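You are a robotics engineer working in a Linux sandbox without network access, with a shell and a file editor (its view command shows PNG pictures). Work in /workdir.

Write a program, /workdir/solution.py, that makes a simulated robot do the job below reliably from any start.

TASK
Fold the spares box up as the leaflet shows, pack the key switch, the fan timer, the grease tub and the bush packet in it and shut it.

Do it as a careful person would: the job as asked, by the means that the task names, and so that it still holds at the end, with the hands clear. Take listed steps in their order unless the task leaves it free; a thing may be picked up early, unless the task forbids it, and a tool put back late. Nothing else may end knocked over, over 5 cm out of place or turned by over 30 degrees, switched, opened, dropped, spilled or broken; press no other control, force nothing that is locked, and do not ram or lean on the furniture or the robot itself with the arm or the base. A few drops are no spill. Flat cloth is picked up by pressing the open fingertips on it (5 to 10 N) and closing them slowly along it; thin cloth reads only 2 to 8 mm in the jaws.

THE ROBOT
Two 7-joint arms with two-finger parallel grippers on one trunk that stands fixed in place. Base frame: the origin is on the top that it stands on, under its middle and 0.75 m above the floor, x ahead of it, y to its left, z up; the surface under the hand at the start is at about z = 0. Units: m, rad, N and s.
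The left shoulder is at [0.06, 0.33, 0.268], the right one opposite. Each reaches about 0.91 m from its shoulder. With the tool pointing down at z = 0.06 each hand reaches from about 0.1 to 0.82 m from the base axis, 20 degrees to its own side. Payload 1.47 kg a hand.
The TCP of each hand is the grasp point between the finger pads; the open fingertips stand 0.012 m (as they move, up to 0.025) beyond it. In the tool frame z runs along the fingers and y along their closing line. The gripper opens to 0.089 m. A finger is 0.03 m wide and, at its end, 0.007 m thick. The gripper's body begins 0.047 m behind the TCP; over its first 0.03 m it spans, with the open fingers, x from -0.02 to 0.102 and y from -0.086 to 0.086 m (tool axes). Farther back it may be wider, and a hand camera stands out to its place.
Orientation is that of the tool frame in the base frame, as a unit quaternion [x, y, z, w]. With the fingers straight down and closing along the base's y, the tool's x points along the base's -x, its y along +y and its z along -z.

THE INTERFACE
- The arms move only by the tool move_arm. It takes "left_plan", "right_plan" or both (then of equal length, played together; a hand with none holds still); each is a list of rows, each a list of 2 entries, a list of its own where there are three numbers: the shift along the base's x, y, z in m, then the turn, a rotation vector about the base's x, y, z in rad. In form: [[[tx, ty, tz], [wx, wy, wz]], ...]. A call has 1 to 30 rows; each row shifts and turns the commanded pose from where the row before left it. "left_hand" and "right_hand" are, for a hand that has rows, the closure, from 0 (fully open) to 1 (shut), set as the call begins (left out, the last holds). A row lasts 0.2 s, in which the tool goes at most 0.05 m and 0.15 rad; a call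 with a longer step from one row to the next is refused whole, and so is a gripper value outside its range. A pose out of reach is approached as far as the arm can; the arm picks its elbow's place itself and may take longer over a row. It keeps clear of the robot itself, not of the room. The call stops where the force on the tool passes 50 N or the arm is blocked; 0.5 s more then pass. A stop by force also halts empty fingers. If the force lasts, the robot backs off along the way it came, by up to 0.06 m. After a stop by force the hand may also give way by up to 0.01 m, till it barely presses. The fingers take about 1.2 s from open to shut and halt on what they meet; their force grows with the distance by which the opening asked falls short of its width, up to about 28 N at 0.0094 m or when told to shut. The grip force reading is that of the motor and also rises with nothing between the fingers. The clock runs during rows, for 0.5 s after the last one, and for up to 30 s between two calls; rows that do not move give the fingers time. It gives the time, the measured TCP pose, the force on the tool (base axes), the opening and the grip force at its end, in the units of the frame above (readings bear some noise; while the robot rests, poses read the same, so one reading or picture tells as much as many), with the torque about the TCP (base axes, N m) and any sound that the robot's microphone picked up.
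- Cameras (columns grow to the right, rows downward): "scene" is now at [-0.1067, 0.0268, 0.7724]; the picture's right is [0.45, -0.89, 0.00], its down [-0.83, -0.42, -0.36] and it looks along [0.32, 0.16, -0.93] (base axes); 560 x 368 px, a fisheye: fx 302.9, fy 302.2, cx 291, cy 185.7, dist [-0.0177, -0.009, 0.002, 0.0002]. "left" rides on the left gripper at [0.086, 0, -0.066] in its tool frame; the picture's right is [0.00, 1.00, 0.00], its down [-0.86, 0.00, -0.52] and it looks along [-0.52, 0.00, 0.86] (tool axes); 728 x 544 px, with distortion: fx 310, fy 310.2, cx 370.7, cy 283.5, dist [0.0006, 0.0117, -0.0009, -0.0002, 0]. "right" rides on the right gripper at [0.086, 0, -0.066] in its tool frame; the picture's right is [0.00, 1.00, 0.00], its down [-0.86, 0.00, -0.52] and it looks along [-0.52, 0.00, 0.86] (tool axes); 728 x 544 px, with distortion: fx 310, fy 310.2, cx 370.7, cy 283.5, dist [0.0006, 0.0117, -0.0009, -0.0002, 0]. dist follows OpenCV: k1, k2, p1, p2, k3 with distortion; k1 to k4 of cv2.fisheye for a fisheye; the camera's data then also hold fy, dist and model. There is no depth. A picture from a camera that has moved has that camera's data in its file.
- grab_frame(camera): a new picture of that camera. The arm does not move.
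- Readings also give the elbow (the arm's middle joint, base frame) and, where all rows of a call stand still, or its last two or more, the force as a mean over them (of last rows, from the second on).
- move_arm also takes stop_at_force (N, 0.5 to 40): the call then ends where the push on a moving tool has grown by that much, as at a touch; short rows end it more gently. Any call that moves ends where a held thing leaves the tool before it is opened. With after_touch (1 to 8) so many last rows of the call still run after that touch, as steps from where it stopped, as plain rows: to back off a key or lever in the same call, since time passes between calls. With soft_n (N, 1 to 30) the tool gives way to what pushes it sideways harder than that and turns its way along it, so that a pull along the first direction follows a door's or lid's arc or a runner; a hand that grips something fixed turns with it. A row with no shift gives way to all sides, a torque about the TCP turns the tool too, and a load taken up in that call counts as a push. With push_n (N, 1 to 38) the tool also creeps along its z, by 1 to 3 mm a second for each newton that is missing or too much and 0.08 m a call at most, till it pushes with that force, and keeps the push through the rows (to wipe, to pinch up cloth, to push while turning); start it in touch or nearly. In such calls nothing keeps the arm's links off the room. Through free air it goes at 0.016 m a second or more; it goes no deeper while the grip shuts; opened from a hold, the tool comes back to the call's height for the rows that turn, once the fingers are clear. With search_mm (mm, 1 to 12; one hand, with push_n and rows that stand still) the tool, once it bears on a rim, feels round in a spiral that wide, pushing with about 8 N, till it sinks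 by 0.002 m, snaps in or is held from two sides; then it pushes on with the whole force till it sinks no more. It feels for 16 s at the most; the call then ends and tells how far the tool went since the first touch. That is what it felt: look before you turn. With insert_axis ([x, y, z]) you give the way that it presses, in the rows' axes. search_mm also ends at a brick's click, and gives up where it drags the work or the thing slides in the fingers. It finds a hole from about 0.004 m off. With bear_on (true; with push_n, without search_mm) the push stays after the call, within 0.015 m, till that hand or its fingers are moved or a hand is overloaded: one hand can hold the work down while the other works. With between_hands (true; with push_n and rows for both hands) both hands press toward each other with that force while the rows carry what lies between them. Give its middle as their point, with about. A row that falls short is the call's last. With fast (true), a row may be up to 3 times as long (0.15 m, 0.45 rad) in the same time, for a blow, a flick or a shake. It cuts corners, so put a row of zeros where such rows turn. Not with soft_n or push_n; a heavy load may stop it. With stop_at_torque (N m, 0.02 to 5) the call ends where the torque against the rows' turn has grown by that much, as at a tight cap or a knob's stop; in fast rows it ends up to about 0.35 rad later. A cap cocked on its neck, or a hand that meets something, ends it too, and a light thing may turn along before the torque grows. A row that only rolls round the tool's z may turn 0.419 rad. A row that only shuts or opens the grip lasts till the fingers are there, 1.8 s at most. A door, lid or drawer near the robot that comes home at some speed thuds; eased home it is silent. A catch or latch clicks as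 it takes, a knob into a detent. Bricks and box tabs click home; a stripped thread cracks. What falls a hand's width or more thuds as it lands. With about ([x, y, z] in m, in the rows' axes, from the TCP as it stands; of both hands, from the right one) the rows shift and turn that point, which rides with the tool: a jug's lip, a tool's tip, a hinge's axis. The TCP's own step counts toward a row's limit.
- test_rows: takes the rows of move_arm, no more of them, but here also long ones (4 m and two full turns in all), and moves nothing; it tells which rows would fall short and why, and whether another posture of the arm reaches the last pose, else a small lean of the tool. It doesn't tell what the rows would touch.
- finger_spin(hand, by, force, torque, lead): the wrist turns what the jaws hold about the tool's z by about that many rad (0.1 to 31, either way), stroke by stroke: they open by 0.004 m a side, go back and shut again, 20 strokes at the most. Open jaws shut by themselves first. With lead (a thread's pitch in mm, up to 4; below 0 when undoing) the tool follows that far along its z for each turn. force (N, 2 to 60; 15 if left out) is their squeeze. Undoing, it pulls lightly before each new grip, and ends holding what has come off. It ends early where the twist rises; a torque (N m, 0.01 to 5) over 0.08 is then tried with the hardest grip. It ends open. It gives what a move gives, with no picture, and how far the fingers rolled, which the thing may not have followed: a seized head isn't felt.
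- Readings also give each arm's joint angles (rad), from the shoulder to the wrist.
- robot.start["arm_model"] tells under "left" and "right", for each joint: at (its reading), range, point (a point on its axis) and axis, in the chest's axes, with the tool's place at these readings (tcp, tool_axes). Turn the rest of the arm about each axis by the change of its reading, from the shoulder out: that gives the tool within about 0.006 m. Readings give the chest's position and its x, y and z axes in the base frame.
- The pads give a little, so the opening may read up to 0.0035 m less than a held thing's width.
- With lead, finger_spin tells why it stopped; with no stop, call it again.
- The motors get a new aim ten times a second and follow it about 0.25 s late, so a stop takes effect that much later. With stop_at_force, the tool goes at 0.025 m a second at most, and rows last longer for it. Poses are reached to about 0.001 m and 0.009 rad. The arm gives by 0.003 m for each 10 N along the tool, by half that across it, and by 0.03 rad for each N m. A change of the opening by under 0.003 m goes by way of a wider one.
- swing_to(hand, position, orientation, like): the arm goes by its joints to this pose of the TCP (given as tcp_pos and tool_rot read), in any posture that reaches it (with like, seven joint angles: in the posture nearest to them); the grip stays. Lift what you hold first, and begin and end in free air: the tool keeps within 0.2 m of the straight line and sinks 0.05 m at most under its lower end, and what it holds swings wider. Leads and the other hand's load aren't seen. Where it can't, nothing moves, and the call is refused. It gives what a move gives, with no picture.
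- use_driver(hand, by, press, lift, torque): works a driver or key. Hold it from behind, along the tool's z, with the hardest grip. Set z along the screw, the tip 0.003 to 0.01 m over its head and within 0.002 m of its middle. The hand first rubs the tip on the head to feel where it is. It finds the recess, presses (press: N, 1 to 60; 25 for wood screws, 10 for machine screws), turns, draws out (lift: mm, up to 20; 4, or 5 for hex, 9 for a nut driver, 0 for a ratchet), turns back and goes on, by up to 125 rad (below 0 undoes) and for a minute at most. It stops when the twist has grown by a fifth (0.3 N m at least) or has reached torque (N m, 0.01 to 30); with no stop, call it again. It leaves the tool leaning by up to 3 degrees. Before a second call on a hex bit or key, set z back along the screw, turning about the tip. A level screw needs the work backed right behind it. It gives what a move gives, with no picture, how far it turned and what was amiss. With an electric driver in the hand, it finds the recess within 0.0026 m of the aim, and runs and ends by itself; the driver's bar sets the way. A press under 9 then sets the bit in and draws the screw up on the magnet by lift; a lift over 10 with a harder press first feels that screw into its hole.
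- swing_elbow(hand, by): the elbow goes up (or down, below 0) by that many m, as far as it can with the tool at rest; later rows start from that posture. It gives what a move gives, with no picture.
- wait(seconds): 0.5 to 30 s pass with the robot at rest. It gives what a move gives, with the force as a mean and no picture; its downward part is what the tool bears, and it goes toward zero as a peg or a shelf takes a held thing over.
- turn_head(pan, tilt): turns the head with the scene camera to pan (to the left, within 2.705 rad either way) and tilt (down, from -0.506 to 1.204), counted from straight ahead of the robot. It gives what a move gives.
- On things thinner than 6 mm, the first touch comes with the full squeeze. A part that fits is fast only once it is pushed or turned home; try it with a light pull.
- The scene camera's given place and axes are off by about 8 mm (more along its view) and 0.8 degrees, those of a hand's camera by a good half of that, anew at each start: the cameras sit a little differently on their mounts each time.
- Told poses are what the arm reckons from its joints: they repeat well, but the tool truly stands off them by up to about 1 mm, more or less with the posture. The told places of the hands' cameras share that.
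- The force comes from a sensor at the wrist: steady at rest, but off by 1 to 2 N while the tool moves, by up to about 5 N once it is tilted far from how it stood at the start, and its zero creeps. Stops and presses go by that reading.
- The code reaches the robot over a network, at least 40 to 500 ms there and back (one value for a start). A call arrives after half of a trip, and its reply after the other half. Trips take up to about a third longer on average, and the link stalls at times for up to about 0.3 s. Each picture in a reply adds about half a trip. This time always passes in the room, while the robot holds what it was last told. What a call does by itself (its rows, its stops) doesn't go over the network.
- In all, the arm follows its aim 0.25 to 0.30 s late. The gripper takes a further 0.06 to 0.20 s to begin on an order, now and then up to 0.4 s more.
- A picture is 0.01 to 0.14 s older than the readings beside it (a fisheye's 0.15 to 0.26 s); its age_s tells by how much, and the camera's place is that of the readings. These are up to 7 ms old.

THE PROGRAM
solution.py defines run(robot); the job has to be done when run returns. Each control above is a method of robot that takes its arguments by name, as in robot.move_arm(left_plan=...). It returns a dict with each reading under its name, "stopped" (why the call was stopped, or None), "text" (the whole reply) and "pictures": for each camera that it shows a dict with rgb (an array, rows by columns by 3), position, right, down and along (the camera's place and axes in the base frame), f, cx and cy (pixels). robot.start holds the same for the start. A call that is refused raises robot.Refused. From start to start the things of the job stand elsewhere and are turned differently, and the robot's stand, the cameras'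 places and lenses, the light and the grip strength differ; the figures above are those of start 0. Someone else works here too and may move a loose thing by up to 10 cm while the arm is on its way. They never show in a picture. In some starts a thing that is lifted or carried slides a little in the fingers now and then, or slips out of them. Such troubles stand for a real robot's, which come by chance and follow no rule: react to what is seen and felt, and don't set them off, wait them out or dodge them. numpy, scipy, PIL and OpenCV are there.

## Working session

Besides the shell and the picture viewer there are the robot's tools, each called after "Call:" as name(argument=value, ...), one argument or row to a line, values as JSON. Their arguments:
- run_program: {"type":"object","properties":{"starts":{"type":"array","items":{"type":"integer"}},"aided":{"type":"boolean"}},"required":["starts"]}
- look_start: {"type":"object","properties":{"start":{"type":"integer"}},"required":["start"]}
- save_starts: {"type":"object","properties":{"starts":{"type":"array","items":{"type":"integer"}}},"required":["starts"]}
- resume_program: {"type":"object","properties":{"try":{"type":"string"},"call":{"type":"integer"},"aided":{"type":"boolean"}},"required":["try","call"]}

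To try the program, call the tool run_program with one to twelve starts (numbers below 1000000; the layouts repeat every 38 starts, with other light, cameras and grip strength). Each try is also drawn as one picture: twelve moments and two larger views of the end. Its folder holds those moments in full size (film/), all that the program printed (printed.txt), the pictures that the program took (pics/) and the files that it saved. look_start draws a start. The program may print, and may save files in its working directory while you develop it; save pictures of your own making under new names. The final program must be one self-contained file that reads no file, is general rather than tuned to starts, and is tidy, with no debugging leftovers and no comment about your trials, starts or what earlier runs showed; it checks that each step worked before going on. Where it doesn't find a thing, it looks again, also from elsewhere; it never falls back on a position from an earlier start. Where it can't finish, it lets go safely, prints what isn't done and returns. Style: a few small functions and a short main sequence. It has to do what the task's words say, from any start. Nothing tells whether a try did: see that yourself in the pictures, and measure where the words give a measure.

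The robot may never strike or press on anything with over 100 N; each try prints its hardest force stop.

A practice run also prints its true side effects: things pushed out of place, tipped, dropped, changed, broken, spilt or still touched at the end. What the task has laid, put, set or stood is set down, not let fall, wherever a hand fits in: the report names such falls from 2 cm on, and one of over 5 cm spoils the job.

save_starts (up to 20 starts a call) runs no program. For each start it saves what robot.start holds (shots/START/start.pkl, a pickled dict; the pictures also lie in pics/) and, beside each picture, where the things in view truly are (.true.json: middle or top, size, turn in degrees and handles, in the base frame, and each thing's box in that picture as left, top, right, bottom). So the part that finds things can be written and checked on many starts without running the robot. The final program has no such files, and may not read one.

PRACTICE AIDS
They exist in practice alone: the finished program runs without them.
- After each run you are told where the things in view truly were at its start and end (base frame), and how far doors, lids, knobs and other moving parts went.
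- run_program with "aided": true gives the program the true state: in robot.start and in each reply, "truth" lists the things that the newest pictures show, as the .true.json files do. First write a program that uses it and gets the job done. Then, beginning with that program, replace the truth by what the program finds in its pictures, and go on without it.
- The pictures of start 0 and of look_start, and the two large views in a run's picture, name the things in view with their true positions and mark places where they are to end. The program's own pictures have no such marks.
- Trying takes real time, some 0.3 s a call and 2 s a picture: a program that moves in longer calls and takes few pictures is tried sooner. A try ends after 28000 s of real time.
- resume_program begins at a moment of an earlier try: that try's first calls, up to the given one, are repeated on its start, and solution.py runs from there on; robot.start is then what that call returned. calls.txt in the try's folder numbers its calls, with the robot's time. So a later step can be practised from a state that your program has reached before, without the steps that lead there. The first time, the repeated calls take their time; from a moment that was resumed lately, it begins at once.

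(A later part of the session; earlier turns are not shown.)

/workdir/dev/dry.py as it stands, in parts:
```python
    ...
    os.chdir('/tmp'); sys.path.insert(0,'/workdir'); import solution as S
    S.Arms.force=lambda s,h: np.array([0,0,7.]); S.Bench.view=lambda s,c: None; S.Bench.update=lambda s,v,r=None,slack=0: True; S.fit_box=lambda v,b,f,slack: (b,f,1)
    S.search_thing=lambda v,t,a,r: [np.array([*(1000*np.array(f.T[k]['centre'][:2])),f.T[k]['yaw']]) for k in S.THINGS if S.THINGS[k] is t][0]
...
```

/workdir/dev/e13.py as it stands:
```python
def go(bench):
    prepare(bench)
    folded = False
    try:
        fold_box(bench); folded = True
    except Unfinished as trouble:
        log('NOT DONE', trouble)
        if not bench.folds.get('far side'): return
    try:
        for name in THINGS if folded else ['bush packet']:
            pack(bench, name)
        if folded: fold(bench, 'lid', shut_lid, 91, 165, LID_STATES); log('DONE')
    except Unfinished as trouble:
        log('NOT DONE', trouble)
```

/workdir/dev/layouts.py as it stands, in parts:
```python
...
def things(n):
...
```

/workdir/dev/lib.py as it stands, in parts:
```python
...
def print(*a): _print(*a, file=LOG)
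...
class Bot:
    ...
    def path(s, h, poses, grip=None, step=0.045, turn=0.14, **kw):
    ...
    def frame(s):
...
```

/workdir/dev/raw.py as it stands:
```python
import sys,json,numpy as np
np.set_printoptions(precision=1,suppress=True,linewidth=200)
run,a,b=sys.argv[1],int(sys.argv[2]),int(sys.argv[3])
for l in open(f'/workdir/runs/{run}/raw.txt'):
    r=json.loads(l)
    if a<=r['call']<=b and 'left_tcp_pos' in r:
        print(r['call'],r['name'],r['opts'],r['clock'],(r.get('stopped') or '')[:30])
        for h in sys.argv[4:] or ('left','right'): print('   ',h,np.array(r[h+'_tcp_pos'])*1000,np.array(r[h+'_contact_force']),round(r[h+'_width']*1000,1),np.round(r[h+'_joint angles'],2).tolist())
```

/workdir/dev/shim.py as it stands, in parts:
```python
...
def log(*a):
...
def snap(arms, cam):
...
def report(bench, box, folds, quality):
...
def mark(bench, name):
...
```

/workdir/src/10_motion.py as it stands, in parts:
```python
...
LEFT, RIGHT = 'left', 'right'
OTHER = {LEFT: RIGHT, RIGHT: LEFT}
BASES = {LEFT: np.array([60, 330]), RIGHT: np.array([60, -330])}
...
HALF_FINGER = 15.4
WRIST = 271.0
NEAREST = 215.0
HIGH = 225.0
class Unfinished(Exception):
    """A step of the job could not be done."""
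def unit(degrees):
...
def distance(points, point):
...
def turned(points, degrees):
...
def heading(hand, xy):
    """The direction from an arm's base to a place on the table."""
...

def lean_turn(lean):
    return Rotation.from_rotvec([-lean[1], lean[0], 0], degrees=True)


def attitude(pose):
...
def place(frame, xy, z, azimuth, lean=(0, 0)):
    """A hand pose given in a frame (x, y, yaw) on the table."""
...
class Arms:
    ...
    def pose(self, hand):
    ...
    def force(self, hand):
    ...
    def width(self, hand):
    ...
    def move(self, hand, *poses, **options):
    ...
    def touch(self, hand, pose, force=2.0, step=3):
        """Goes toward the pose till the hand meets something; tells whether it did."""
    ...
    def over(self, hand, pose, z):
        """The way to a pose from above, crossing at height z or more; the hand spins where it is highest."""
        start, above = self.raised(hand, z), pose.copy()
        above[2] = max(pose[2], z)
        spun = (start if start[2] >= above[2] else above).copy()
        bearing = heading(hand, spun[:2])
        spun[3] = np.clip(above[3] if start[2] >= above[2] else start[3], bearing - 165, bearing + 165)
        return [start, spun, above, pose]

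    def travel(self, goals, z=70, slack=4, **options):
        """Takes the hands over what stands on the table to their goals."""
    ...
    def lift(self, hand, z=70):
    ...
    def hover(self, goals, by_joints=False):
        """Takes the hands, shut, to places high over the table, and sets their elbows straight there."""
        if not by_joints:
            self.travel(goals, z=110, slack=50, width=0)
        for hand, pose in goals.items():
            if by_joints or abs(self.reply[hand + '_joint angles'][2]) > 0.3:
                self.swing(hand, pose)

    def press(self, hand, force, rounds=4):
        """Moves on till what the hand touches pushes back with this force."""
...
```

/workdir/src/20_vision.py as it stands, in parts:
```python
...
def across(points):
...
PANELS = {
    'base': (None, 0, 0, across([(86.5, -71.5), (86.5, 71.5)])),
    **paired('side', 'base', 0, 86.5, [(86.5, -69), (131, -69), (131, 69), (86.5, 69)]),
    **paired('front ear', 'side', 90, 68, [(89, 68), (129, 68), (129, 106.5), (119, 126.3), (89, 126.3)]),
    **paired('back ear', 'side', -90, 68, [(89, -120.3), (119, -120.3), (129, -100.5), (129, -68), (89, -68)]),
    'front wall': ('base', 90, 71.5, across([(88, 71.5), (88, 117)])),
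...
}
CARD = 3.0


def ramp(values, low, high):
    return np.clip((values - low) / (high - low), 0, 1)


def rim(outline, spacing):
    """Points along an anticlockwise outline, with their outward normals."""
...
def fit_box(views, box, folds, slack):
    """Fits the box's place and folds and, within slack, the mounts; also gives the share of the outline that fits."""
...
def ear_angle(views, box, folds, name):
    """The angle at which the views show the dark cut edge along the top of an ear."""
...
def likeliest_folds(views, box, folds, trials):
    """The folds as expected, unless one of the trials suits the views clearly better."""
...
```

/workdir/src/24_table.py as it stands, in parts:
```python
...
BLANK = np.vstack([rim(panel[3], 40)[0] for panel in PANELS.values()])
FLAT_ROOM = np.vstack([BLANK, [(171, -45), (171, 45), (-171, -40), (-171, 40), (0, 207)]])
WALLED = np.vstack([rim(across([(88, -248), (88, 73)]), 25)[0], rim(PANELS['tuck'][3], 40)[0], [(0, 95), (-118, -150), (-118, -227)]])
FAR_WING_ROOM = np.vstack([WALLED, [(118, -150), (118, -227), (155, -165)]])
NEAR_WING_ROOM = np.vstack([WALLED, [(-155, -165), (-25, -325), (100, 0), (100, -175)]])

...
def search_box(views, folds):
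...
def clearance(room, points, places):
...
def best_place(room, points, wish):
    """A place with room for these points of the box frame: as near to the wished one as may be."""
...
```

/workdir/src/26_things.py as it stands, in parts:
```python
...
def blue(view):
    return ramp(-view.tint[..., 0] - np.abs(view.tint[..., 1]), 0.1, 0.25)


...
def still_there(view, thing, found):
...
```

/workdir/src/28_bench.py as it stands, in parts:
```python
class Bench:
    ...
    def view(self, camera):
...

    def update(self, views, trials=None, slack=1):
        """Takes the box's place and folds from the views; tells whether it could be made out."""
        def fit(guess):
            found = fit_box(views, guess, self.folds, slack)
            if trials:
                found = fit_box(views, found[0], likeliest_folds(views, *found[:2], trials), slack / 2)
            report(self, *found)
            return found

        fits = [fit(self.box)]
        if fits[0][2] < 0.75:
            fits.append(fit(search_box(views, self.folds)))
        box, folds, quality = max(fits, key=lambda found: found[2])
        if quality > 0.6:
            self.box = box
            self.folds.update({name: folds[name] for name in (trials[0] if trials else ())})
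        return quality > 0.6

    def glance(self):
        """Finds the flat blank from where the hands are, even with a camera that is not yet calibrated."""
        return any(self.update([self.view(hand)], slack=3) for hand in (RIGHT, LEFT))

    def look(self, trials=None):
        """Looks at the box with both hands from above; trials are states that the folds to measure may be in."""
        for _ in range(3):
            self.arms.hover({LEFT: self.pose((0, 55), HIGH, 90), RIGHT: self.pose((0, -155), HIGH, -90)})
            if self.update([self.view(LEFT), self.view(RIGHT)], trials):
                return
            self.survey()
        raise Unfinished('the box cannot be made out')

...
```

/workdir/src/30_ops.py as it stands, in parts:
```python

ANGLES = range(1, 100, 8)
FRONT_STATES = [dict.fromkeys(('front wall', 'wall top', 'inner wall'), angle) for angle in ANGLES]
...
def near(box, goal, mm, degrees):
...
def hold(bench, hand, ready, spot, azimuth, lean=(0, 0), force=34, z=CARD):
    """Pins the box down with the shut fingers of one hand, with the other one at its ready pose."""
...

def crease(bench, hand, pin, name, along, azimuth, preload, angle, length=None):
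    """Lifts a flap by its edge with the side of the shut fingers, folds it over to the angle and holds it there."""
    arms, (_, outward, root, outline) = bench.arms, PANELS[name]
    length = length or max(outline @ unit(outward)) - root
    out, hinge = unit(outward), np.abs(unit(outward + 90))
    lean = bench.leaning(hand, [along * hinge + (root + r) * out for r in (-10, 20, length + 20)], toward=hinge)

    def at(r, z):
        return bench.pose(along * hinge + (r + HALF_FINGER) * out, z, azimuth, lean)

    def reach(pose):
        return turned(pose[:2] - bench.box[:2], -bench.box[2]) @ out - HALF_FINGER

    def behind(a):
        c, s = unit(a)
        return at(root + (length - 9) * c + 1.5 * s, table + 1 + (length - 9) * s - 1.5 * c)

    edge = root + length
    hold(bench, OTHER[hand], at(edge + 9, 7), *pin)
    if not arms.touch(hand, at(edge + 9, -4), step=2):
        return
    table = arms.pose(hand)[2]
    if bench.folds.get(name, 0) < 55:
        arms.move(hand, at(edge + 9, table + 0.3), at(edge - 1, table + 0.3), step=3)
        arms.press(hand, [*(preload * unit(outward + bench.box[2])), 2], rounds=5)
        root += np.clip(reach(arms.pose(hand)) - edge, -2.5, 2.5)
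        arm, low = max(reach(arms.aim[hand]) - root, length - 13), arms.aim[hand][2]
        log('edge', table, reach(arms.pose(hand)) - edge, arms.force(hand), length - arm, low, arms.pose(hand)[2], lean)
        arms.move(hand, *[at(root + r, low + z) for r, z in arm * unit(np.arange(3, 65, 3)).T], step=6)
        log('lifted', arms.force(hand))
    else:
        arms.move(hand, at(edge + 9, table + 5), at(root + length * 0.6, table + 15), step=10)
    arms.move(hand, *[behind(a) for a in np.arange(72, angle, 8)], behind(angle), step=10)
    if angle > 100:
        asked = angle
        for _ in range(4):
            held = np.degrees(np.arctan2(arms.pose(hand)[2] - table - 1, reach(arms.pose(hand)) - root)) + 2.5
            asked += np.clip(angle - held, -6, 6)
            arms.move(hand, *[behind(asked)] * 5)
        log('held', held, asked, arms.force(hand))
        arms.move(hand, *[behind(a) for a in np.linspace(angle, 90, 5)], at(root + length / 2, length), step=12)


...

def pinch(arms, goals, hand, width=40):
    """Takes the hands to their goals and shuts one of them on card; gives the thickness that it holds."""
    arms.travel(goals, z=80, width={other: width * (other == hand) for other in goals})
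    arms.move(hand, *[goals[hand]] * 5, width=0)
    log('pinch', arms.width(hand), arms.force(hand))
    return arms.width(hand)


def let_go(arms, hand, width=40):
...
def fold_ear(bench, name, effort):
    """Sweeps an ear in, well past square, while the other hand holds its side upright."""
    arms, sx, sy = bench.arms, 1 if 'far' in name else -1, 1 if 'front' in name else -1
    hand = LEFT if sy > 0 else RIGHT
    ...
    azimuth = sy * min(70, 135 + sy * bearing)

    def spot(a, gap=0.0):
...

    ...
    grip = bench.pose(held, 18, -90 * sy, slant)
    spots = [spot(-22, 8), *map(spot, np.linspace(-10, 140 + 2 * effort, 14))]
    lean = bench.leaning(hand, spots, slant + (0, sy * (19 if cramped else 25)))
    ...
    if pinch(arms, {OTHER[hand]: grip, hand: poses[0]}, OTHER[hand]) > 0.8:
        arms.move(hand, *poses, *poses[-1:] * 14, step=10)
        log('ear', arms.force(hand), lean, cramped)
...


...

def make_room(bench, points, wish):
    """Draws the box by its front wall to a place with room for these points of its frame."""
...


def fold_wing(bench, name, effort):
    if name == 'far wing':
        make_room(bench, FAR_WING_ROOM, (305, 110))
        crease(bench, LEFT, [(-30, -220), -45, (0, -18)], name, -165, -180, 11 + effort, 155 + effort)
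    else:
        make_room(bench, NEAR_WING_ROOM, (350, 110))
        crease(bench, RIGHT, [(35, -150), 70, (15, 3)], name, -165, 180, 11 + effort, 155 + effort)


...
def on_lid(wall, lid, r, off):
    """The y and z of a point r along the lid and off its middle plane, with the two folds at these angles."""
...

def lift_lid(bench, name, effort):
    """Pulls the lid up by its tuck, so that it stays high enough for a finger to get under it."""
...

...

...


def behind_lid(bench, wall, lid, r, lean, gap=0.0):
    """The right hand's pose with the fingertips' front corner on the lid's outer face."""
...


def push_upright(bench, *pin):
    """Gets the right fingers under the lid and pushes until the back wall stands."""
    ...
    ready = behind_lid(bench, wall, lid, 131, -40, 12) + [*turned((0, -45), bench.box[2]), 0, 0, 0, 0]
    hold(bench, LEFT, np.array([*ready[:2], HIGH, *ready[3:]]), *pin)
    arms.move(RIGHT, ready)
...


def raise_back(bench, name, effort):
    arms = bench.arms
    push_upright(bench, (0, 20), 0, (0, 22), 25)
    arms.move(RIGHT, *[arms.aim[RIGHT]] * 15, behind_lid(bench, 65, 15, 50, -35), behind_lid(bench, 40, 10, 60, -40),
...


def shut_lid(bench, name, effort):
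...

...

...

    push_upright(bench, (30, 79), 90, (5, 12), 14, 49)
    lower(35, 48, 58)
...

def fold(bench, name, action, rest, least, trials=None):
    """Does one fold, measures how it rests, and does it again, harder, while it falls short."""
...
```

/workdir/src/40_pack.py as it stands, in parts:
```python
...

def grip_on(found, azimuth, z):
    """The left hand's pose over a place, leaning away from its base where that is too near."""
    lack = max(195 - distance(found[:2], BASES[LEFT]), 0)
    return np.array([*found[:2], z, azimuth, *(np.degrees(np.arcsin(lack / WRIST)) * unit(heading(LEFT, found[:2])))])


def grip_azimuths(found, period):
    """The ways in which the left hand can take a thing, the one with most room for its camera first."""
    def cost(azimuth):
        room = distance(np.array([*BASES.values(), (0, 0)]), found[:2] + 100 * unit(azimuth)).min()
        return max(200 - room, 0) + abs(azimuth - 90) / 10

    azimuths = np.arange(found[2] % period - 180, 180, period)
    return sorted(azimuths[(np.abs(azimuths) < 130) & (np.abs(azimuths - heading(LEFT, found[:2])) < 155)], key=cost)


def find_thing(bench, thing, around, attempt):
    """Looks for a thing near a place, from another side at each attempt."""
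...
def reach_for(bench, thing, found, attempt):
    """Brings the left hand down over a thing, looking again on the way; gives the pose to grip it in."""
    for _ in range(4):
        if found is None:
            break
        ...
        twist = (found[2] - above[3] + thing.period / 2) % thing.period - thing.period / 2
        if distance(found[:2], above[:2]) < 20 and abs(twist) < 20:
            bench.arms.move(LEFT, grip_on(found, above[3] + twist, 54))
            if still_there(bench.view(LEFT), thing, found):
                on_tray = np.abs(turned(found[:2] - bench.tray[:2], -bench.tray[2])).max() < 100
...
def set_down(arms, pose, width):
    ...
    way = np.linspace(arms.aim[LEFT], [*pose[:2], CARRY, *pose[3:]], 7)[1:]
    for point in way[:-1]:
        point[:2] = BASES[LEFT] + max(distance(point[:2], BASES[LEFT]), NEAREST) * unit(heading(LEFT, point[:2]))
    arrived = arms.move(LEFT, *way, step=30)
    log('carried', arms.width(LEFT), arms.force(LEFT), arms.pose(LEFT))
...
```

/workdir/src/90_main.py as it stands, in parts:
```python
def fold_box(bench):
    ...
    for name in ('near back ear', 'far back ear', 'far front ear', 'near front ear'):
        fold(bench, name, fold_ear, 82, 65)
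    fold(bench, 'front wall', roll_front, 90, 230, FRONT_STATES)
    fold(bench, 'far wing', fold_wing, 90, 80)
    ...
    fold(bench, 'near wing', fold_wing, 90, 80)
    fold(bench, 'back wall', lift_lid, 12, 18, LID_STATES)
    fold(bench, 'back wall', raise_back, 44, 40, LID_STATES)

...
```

View /tmp/m.png

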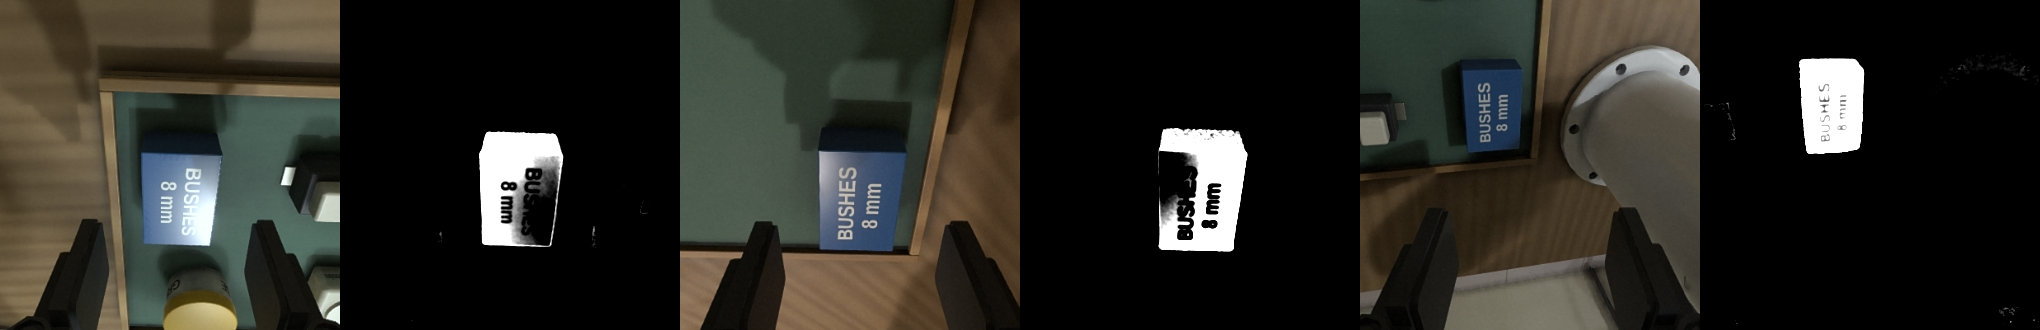

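```bash
cd /workdir; sed -n '/== bush/,$p' runs/042_start31/log.txt | cut -c1-170 | head -24; python3 dev/raw.py 042_start31 365 369 left | cut -c1-250
```

```text
[355] == bush packet t=690
[358]   thing [184. 296. 175.] 44.8
[361]   thing [184. 308.  95.] 56.4
[364]   thing [180. 308.  90.] 68.2
[365]   > left hand out of reach, approached as far as the arm can: row 2 (row 2: the arm would meet the robot's body; short by 0.019 m and 0.017 rad)
[366]   still 93.5
[366]   truly bush packet along/across [2. 2.] yaw 2.0 z [0.008, 0.03] tilt 0 age 0
[367]   > left hand out of reach, approached as far as the arm can: row 1 (row 1: the arm would meet the robot's body; short by 0.004 m and 0.0 rad)
[367] down [180.  308.   14.  -90.   15.4  -2.8] 73.5 [0.3 0.6 0.4]
[373]   fit q=83 [291.  -53.7   7.5] err [-1.  -0.7  0.5] FS=82/83 NS=82/82 FFE=90/74 NFE=90/86 FBE=82/75 NBE=81/78 FW=28/13 WT=32/90 IW=33/18
[373]   truly bush packet along/across [380.9 111.8] yaw -5.5 z [0.008, 0.03] tilt 0 age 0
[373] == bush packet t=715
[376]   thing [184. 296.  95.] 43.2
[379]   thing [180. 308.  90.] 70.5
[380]   > left hand out of reach, approached as far as the arm can: row 2 (row 2: the arm would meet the robot's body; short by 0.008 m and 0.017 rad)
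[381]   still 86.6
[381]   truly bush packet along/across [-2. -2.] yaw 2.0 z [0.008, 0.03] tilt 0 age 0
[382]   > left hand out of reach, approached as far as the arm can: row 2 (row 2: the arm would meet the robot's body; short by 0.005 m and 0.0 rad)
[382] down [180.  308.   14.   90.   15.4  -2.8] 59.1 [0.6 0.4 0.3]
[383]   > left hand out of reach, approached as far as the arm can: row 1 (row 1: the arm would meet the robot's body; short by 0.04 m and 0.0 rad)
[384]   > left hand out of reach, approached as far as the arm can: row 1 (row 1: the arm would meet the robot's body; short by 0.04 m and 0.0 rad)
[385]   > left hand out of reach, approached as far as the arm can: row 1 (row 1: the arm would meet the robot's body; short by 0.039 m and 0.0 rad)
[390]   fit q=82 [290.7 -53.4   7.6] err [-1.3 -0.4  0.6] FS=82/83 NS=82/82 FFE=90/74 NFE=90/86 FBE=82/75 NBE=81/78 FW=29/13 WT=32/90 IW=33/18
[390]   truly bush packet along/across [380.6 111.4] yaw -5.6 z [0.008, 0.03] tilt 0 age 0
365 move_arm {} 704.3 
    left [186.2 307.3  96.5] [0.2 0.4 0.1] 57.5 [0.78, -1.14, -0.75, 3.07, -0.59, 1.42, -0.86]
367 move_arm {'stop_at_force': 4} 705.4 
    left [186.5 307.2  96.6] [0.3 0.6 0.4] 57.5 [0.78, -1.14, -0.75, 3.07, -0.59, 1.42, -0.85]
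368 move_arm {} 707.5 
    left [187.  306.8 247.8] [0.7 0.6 0.1] 57.5 [0.38, -1.06, -0.13, 2.71, -0.08, 1.75, -1.22]
369 move_arm {'left_hand': 1.0, 'right_hand': 1.0} 712.8 
    left [283.5   1.2 249. ] [ 0.1 -0.1  0.3] 0.0 [0.01, -0.41, 0.85, 2.24, 0.33, 1.19, 2.4]
```

```bash
cd /workdir; python3 - <<'E'
import sys; sys.path.insert(0,'dev')
from layouts import things
import numpy as np
for n in range(38):
    T=things(n); o=[]
    for k in('key switch','fan timer','grease tub','bush packet'):
        if k not in T: continue
        t=T[k]; d=np.array(t['centre'][:2])*1e3-[60,330]; h=np.degrees(np.arctan2(d[1],d[0]))
        if np.hypot(*d)<200: o.append(f"{k.split()[1]}(r{np.hypot(*d):.0f} h{h:.0f} long-vs-radial {(t['yaw']-h+90)%180-90:.0f})")
    if o: print(n,*o)
print({k:T[k]['size'] for k in('key switch','fan timer','grease tub','bush packet')})
E
sed -n 1,52p dev/kin.py | cut -c1-200
```

```text
0 packet(r137 h-48 long-vs-radial -37)
3 tub(r178 h-22 long-vs-radial 10) packet(r170 h9 long-vs-radial 69)
5 packet(r177 h-47 long-vs-radial -62)
6 tub(r197 h-50 long-vs-radial -60)
7 packet(r161 h-10 long-vs-radial -63)
8 switch(r193 h-30 long-vs-radial -52)
9 timer(r167 h-11 long-vs-radial 81)
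11 switch(r189 h-8 long-vs-radial -39)
12 packet(r187 h-22 long-vs-radial 83)
16 packet(r197 h-30 long-vs-radial -83)
19 timer(r187 h-32 long-vs-radial 13)
21 tub(r183 h53 long-vs-radial -46)
22 tub(r157 h-52 long-vs-radial -34)
23 timer(r133 h-14 long-vs-radial 31)
24 switch(r182 h-32 long-vs-radial -74)
26 switch(r192 h-44 long-vs-radial 38) timer(r138 h-18 long-vs-radial 12)
27 timer(r190 h-46 long-vs-radial 54)
31 tub(r182 h-38 long-vs-radial 40) packet(r124 h-11 long-vs-radial -77)
33 timer(r186 h-52 long-vs-radial 65)
34 tub(r178 h-33 long-vs-radial -71)
35 timer(r197 h-26 long-vs-radial 3)
36 packet(r190 h-44 long-vs-radial -16)
{'key switch': [0.084, 0.026, 0.028], 'fan timer': [0.044, 0.044, 0.032], 'grease tub': [0.046, 0.046, 0.028], 'bush packet': [0.056, 0.036, 0.022]}
"""Rough arm model: IK with J3 = 0 and sphere clearances."""
import numpy as np
from scipy.spatial.transform import Rotation as Rot
def tool(az, lx=0, ly=0):
    return (Rot.from_rotvec(np.radians([-ly, lx, 0])) * Rot.from_euler('z', az, degrees=True)).as_matrix() @ np.diag([1., -1, -1])
SH = {'left': np.array([0.06, 0.33, 0.268]), 'right': np.array([0.06, -0.33, 0.268])}
L1, L2 = np.hypot(0.293, 0.0525), np.hypot(0.3425, 0.0775)
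def arm(h, tcp, R):
    """returns dict of joint points, J4, J7"""
    S = SH[h]; z = R[:, 2]; P7 = tcp - z * 0.247
    g = S - P7; g[2] = 0; g = g - z * (g @ z); g /= np.linalg.norm(g)
    for _ in range(12):
        W = P7 + 0.076 * g
        d = W - S; D = np.linalg.norm(d); e = d / D
        rad = np.array([d[0], d[1], 0]); rad /= np.linalg.norm(rad)
        n = np.cross([0, 0, 1], rad); up = np.cross(e, n)
        a = np.clip((L1**2 - L2**2 + D * D) / (2 * D), -L1, L1)
        E = S + a * e + np.sqrt(L1**2 - a * a) * up
        f = (W - E) / L2
        ang = np.arctan2(0.0775, 0.3425)
        f5 = Rot.from_rotvec(n * ang).apply(f)
        K = W - f5 * 0.3425
        g2 = -(f5 - z * (f5 @ z))
        if np.linalg.norm(g2) > 1e-3:
            g2 /= np.linalg.norm(g2)
            if g2 @ g < -0.3: g2 = -g2
            g = g * 0.5 + g2 * 0.5; g /= np.linalg.norm(g)
    inner = np.arccos(np.clip((L1**2 + L2**2 - D * D) / (2 * L1 * L2), -1, 1))
    j4 = np.pi - inner + np.arctan2(0.0525, 0.293) + ang
    j7 = np.degrees(np.arccos(np.clip(-g @ R[:, 0], -1, 1)))
    return dict(S=S, E=E, K=K, W=W, P7=P7, j4=j4, j7=j7, D=D)
def seg(a, b, r, n): return [[*(a + (b - a) * t), r] for t in np.linspace(0, 1, n)]
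def spheres(h, tcp, R, width=0.0):
    k = arm(h, tcp, R); T = lambda *p: tcp + R @ np.array(p)
    body = seg(k['S'] * [1, 1, 0], k['S'], 0.06, 8) + seg(k['S'], k['E'], 0.06, 8)
    fore = seg(k['K'], k['W'], 0.048, 10) + seg(k['W'], k['P7'], 0.05, 3) + seg(k['P7'], T(0, 0, -0.15), 0.043, 4)
    hand = []
    for y in (-0.017, 0.017): hand += seg(T(0, y, -0.075), T(0, y, -0.13), 0.033, 3)
    hand += [[*T(0.086, 0, -0.075), 0.02], [*T(0.06, 0, -0.1), 0.012]]
    for s in (-1, 1):
        hand += seg(T(0, s * (width / 2 + 0.003), 0.01), T(0, s * (width / 2 + 0.008), -0.03), 0.012, 3)
        hand += [[*T(0, s * (width * 0.45 + 0.03), -0.055), 0.015]]
    return np.array(body), np.array(fore), np.array(hand), k
def gap(a, b):
    return (np.linalg.norm(a[:, None, :3] - b[None, :, :3], axis=2) - a[:, None, 3] - b[None, :, 3]).min()
POLE = np.array(seg(np.array([0, 0, 0.]), np.array([0, 0, 0.6]), 0.03, 20))
def check(L, Rr, wl=0, wr=0):
    """L, Rr: (tcp, R). returns dict of margins in mm / deg"""
    lb, lf, lh, lk = spheres('left', *L, wl); rb, rf, rh, rk = spheres('right', *Rr, wr)
    l, r = np.vstack([lf, lh]), np.vstack([rf, rh])
    return dict(arms=1e3 * min(gap(l, r), gap(l, rb), gap(r, lb)), hands=1e3 * gap(lh, rh), ownL=1e3 * gap(lh, lb[:8]), ownR=1e3 * gap(rh, rb[:8]),
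                pole=1e3 * min(gap(l, POLE), gap(r, POLE)), j4L=np.degrees(3.159 - lk['j4']), j4R=np.degrees(3.159 - rk['j4']), j7L=175 - lk['j7'], j7R=175 - rk['j7'])
```

```bash
cd /workdir; python3 - <<'E'
def sub(p,*pairs):
    s=open(p).read()
    for a,b in pairs:
        assert s.count(a)==1,(p,a,s.count(a)); s=s.replace(a,b)
    open(p,'w').write(s)
def between(p,a,b,new):
    s=open(p).read(); i=s.index(a); j=s.index(b,i) if b else len(s); open(p,'w').write(s[:i]+new+s[j:])
sub('src/10_motion.py',
("def lean_turn(lean):",'''def lack(hand, xy):
    """The shift that takes a place out to where the arm's wrist is clear of its own base."""
    return max(NEAREST - distance(xy, BASES[hand]), 0) * unit(heading(hand, xy))


def kept_off(hand, pose):
    return pose + [*lack(hand, pose[:2]), 0, 0, 0, 0]


def lean_off(hand, xy):
    return np.degrees(lack(hand, xy) / WRIST)


def lean_turn(lean):'''),
("""        return [start, spun, above, pose]
""","""        return [start, kept_off(hand, (start + spun) / 2), spun, kept_off(hand, (spun + above) / 2), above, pose]
"""),
("""        if not by_joints:
            self.travel(""","""        goals = {hand: kept_off(hand, pose) for hand, pose in goals.items()}
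        if not by_joints:
            self.travel("""))
sub('src/20_vision.py',
("CARD = 3.0\n","""CARD = 3.0
ANGLES = range(1, 100, 8)
FRONT_STATES = [dict.fromkeys(('front wall', 'wall top', 'inner wall'), angle) for angle in ANGLES]
LID_STATES = [{'back wall': wall, 'lid': lid} for wall in ANGLES for lid in ANGLES]
STATES = {'front wall': FRONT_STATES, 'back wall': LID_STATES, 'lid': LID_STATES}
"""))
between('src/24_table.py',"FLAT_ROOM =","FAR_WING_ROOM","""FLAT_ROOM = np.vstack([BLANK, [(171, -45), (171, 45), (0, 207)]])
SIDED_ROOM = np.vstack([BLANK[BLANK[:, 0] < 119], [(140, -110), (140, 110), (-171, -40), (-171, 40), (0, 207)]])
WALLED = np.vstack([rim(across([(88, -248), (88, 73)]), 25)[0], rim(PANELS['tuck'][3], 40)[0],
                    [(0, 95), (-118, -162), (-118, -228)]])
""")
sub('src/24_table.py',("[(118, -150), (118, -227), (155, -165)]","[(118, -162), (118, -228), (155, -178)]"),("[(-155, -165), (-25","[(-155, -178), (-25"))
sub('src/26_things.py',
("""    return ramp(-view.tint[..., 0] - np.abs(view.tint[..., 1]), 0.1, 0.25)
""","""    matt = ramp(-view.tint[..., 0] - np.abs(view.tint[..., 1]), 0.1, 0.25)
    return np.maximum(matt, ndimage.binary_fill_holes(ndimage.binary_closing(matt > 0.5, iterations=6)))
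"""))
between('src/28_bench.py',"    def update(","    def glance(",'''    def update(self, views, name='', slack=1):
        """Takes the box's place, and the named fold, from the views; tells whether the box could be made out."""
        states = STATES.get(name, [{name: angle} for angle in ANGLES])

        def fit(guess):
            box, folds, quality = fit_box(views, guess, self.folds, slack)
            if name.endswith(' ear'):
                folds[name] = ear_angle(views, box, folds, name)
            elif name:
                box, folds, quality = fit_box(views, box, likeliest_folds(views, box, folds, states), slack / 2)
            report(self, box, folds, quality)
            return box, folds, quality

        fits = [fit(self.box)]
        if fits[0][2] < 0.75:
            fits.append(fit(search_box(views, self.folds)))
        box, folds, quality = max(fits, key=lambda found: found[2])
        if quality > 0.6:
            self.box = box
            self.folds.update({part: folds[part] for part in states[0] if part})
        return quality > 0.6

''')
sub('src/28_bench.py',("def look(self, trials=None):","def look(self, name=''):"),
('from above; trials are states that the folds to measure may be in."""','from above, and measures the named fold."""'),
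("self.view(RIGHT)], trials)","self.view(RIGHT)], name)"))
between('src/30_ops.py',"ANGLES =","SPOTS =","")
between('src/30_ops.py',"def crease(","def pinch(",'''def crease(bench, hand, pin, name, along, azimuth, preload, angle, length=None):
    """Lifts a flap by its edge with the side of the shut fingers, folds it over to the angle and holds it there."""
    arms, (_, outward, root, outline) = bench.arms, PANELS[name]
    length = length or max(outline @ unit(outward)) - root
    out, hinge = unit(outward + bench.box[2]), turned(np.abs(unit(outward + 90)), bench.box[2])

    def dip(lean):
        return np.abs(np.radians([lean @ out, lean @ hinge])) @ [HALF_FINGER, 6]

    def at(r, z):
        xy = bench.box[:2] + along * hinge + (r + HALF_FINGER) * out
        return np.array([*xy, z + dip(lean_off(hand, xy)), azimuth + bench.box[2], *lean_off(hand, xy)])

    def corner(pose):
        return (pose[:2] - bench.box[:2]) @ out - HALF_FINGER, pose[2] - dip(pose[4:])

    def behind(a):
        c, s = unit(a)
        return at(root + (length - 9) * c + 1.5 * s, table + 1 + (length - 9) * s - 1.5 * c)

    edge = root + length
    hold(bench, OTHER[hand], at(edge + 9, 6), *pin)
    if not arms.touch(hand, at(edge + 9, -4), step=2):
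        return
    table = corner(arms.pose(hand))[1]
    if bench.folds.get(name, 0) < 55:
        arms.move(hand, at(edge + 9, table + 0.3), at(edge - 1, table + 0.3), step=3)
        arms.press(hand, [*(preload * out), 2], rounds=5)
        root += np.clip(corner(arms.pose(hand))[0] - edge, -2.5, 2.5)
        arm, low = np.subtract(corner(arms.aim[hand]), (root, 0))
        log('edge', table, np.array(corner(arms.pose(hand))) - (edge, table), arms.force(hand), length - arm, low, arms.aim[hand][4:])
        for angles in np.split(np.arange(3, 65, 3), [4, 9]):
            way = max(arm, length - 13) * unit(angles).T
            arms.move(hand, *[at(root + r, low + z) for r, z in way], step=6)
            push = np.array([arms.force(hand)[:2] @ out, arms.force(hand)[2]]) @ unit(angles[-1])
            arm += np.clip(0.3 * (push - preload), -1.5, 1.5)
            log('lifted', push, np.hypot(*np.subtract(corner(arms.pose(hand)), (root, table))) - length)
    else:
        arms.move(hand, at(edge + 9, table + 5), at(root + length * 0.6, table + 15), step=10)
    arms.move(hand, *[behind(a) for a in np.arange(72, angle, 8)], behind(angle), step=10)
    if angle > 100:
        asked = angle
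        for _ in range(4):
            r, z = corner(arms.pose(hand))
            asked += np.clip(angle - 2.5 - np.degrees(np.arctan2(z - table - 1, r - root)), -6, 6)
            arms.move(hand, *[behind(asked)] * 5)
        log('held', asked, arms.force(hand))
        arms.move(hand, *[behind(a) for a in np.linspace(angle, 90, 5)], at(root + length / 2, length), step=12)


def fold_side(bench, name, effort):
    own, s = (RIGHT, 1) if bench.box[1] < 40 else (LEFT, -1)
    if name == 'far side':
        crease(bench, OTHER[own], [(-45, -45 * s), -45 * s], name, 45 * s, -180 * s, 11 + effort, 151 + effort)
    else:
        make_room(bench, SIDED_ROOM, (325, bench.box[1]), (86.5, 0), 90)
        crease(bench, own, [(35, 50 * s), 70 * s, (15, 3 * s)], name, 40 * s, 180 * s, 11 + effort, 151 + effort)
    bench.folds.update({name.replace('side', ear): -24 for ear in ('front ear', 'back ear')})


''')
sub('src/30_ops.py',
("spots = [spot(-22, 8), *map(spot, np.linspace(-10, 140 + 2 * effort, 14))]","spots = [spot(-26, 15), *map(spot, np.linspace(-10, 157 + 3 * effort, 15))]"),
("*poses[-1:] * 14, step=10)","*poses[-1:] * 13, step=10)"),
("name, -165, -180,","name, -178, -180,"),("name, -165, 180,","name, -178, 180,"),
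("[(35, -150), 70, (15, 3)]","[(35, -165), 70, (15, 3)]"))
between('src/30_ops.py',"def make_room(","def fold_wing(",'''def make_room(bench, points, wish, handle=(0, 68), azimuth=0):
    """Draws the box by one of its walls to a place with room for these points of its frame."""
    arms, goal = bench.arms, best_place(bench.room, points, wish)
    for _ in range(3):
        if near(bench.box, goal, 12, 6):
            return
        log('carry', goal, clearance(bench.room, points, goal))
        goals = {RIGHT: kept_off(RIGHT, bench.pose((0, -220), HIGH, -90)), LEFT: bench.pose(handle, 20, azimuth)}
        if 1 < pinch(arms, goals, LEFT) < 14:
            arms.move(LEFT, place(goal, handle, 20, azimuth), step=15, turn=4)
            bench.box = goal
        let_go(arms, LEFT)
        bench.look()


''')
between('src/30_ops.py',"def lift_lid(","def behind_lid(",'''def hold_front(bench, ready):
    hold(bench, LEFT, ready, (30, 79), 90, (5, 12), 18, 49)


def lift_lid(bench, name, effort):
    """Pulls the lid up by its tuck, so that it stays high enough for a finger to get under it."""
    arms, wall, lid = bench.arms, bench.folds.get('back wall', 0), bench.folds.get('lid', 0)

    def grip(a):
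        y, z = on_lid(wall + a, lid, 134.5, 17)
        return bench.pose((-30, y), z, 0, (0, wall + lid + 0.85 * a - 7))

    top = 52 + 2 * effort - wall - lid
    hold_front(bench, grip(0) + [0, 0, 70, 0, 0, 0])
    arms.travel({RIGHT: grip(0)}, width=40)
    arms.move(RIGHT, *[grip(0)] * 4, width=0)
    log('tuck pinch', arms.width(RIGHT), arms.force(RIGHT))
    arms.move(RIGHT, *map(grip, np.linspace(0, top, 13)), *[grip(top)] * 15, step=12)
    log('lid up', arms.force(RIGHT), arms.force(LEFT)); snap(arms, LEFT)
    arms.move(RIGHT, *map(grip, np.linspace(top, top - 28, 7)), step=12)
    let_go(arms, RIGHT)
    arms.move(RIGHT, arms.aim[RIGHT] + [*(50 * attitude(arms.aim[RIGHT]).apply([0, 0, -1])), 0, 0, 0])
    arms.lift(RIGHT, 170)
    bench.folds['lid'] = 2


''')
sub('src/30_ops.py',
("def push_upright(bench, *pin):","def push_upright(bench):"),
("hold(bench, LEFT, np.array([*ready[:2], HIGH, *ready[3:]]), *pin)","hold_front(bench, np.array([*ready[:2], HIGH, *ready[3:]]))"),
("push_upright(bench, (0, 20), 0, (0, 22), 25)","push_upright(bench)"),("push_upright(bench, (30, 79), 90, (5, 12), 14, 49)","push_upright(bench)"))
between('src/30_ops.py',"def fold(",None,'''def fold(bench, name, action, rest, least, parts=()):
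    """Does one fold, measures how it rests, and does it again, harder, while it falls short."""
    for effort in range(4):
        mark(bench, name)
        action(bench, name, effort)
        bench.folds[name] = rest
        bench.look(name)
        if sum(bench.folds[part] for part in (name, *parts)) >= least:
            return
    raise Unfinished(f'the {name} could not be folded')
''')
sub('src/90_main.py',("fold_ear, 82, 65)","fold_ear, 91, 86)"),("230, FRONT_STATES)","230, ('wall top', 'inner wall'))"),
("lift_lid, 12, 18, LID_STATES)","lift_lid, 20, 15, ['lid'])"),("raise_back, 44, 40, LID_STATES)","raise_back, 44, 30)"),("165, LID_STATES)","165, ['back wall'])"))
sub('dev/e13.py',("165, LID_STATES)","165, ['back wall'])"))
between('src/40_pack.py',"def grip_on(","def find_thing(",'''def grip_on(found, azimuth, z):
    return np.array([*found[:2], z, azimuth, *lean_off(LEFT, found[:2])])


def grip_azimuths(found, period):
    """The ways in which the left hand can take a thing; first those with room for its camera and level jaws."""
    def cost(azimuth):
        room = distance(np.array([*BASES.values(), (0, 0)]), found[:2] + 100 * unit(azimuth)).min()
        return max(200 - room, 0) + abs(azimuth - 90) / 10 + abs(lean_off(LEFT, found[:2]) @ unit(azimuth + 90))

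    azimuths = np.arange(found[2] % period - 180, 180, period)
    return sorted(azimuths[(np.abs(azimuths) < 130) & (np.abs(azimuths - heading(LEFT, found[:2])) < 155)], key=cost)


''')
sub('src/40_pack.py',
("""    for _ in range(4):
        if found is None:""","""    for turn in range(4):
        if found is None:"""),
("""        if distance(found[:2], above[:2]) < 20 and abs(twist) < 20:""","""        shift = distance(found[:2], above[:2])
        if shift < 20 and abs(twist) < 20:"""),
("if still_there(bench.view(LEFT), thing, found):","if still_there(bench.view(LEFT), thing, found) or turn > 1 and shift < 6:"),
("""    for point in way[:-1]:
        point[:2] = BASES[LEFT] + max(distance(point[:2], BASES[LEFT]), NEAREST) * unit(heading(LEFT, point[:2]))
    arrived = arms.move(LEFT, *way, step=30)""","""    arrived = arms.move(LEFT, *[kept_off(LEFT, point) for point in way[:-1]], way[-1], step=30)"""))
E
sed -i 's/S.Bench.update=lambda s,v,r=None,slack=0: True/S.Bench.update=lambda s,v,r=None,slack=0: True/' dev/dry.py; bash dev/mk.sh; time python3 dev/dry.py 2 15 22 29 31 37 2>&1 | cut -c1-190
```

```text
layout 2
   far wing {'arms': 16} [ 376. -253.   39.] [ 275. -302.    7.] ['fold_wing:873', 'crease:762']
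   calls 366 clock 671 [(305, -190, 0), (325, -190, 0), (305, -75, 0), (350, -60, 0)]
layout 15
   far wing {'arms': 16} [ 376. -308.   39.] [ 275. -357.    7.] ['fold_wing:873', 'crease:762']
   calls 368 clock 690 [(310, -200, -5), (330, -200, 0), (305, -130, 0), (350, -105, 0)]
layout 22
   far wing {'arms': 17} [ 400. -228.   31.] [ 249. -263.    7.] ['fold_wing:873', 'crease:750']
   far wing {'arms': 9} [300.  15. 249.] [ 281. -194.  249.] ['look:615']
   calls 375 clock 695 [(255, -155, 0), (285, -155, 0), (295, -40, -5), (325, -20, 0)]
layout 29
   far side {'arms': 12} [ 309. -125.   45.] [ 198. -213.    7.] ['fold_side:776', 'crease:762']
   near side {'arms': 0} [ 281. -119.   31.] [  85. -129.   30.] ['fold_side:779', 'crease:744']
   near side {'arms': 6} [ 240. -115.  249.] [ 275. -324.  249.] ['look:615']
   near back ear {'ownR': 14} [ 154. -127.   41.] [ 114. -253.   45.] ['fold_ear:814', 'pinch:785']
   near back ear {'ownR': 14} [ 154. -127.   41.] [ 186. -211.   45.] ['fold_ear:815']
   near front ear {'arms': 16} [ 183. -121.   44.] [ 154. -185.   41.] ['fold_ear:815']
   near front ear {'arms': 16} [ 192. -100.   44.] [ 154. -185.   41.] ['fold_ear:817']
   far wing {'arms': 17} [ 375. -243.   29.] [ 225. -291.    7.] ['fold_wing:873', 'crease:750']
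   back wall {'j4R': -3} [376.  17.  62.] [ 256. -305.   42.] ['lift_lid:904']
   back wall {'j4R': -3} [376.  17.  62.] [ 256. -305.   42.] ['lift_lid:905']
   back wall {'j4R': -3} [376.  17.  62.] [ 274. -207.  173.] ['lift_lid:907']
   calls 370 clock 694 [(240, -170, 0), (250, -65, 0), (330, -60, -10)]
layout 31
   far wing {'arms': 16} [ 376. -128.   39.] [ 275. -177.    7.] ['fold_wing:873', 'crease:762']
   calls 368 clock 684 [(305, -60, 0), (325, -60, 0), (305, 50, 0), (350, 55, 0)]
layout 37
   far wing {'arms': 16} [376.   7.  39.] [275. -42.   7.] ['fold_wing:873', 'crease:762']
   calls 377 clock 714 [(285, 170, 0), (320, 200, 0), (305, 185, 0), (350, 200, 0)]
real	0m51.302s
user	0m46.773s
sys	0m4.665s
```

```bash
cd /workdir; sed -i 's/\[(-30, -220), -45, (0, -18)\]/[(-30, -228), -45, (0, -18)]/' src/30_ops.py; bash dev/mk.sh e13
```

```text
(no output)
```

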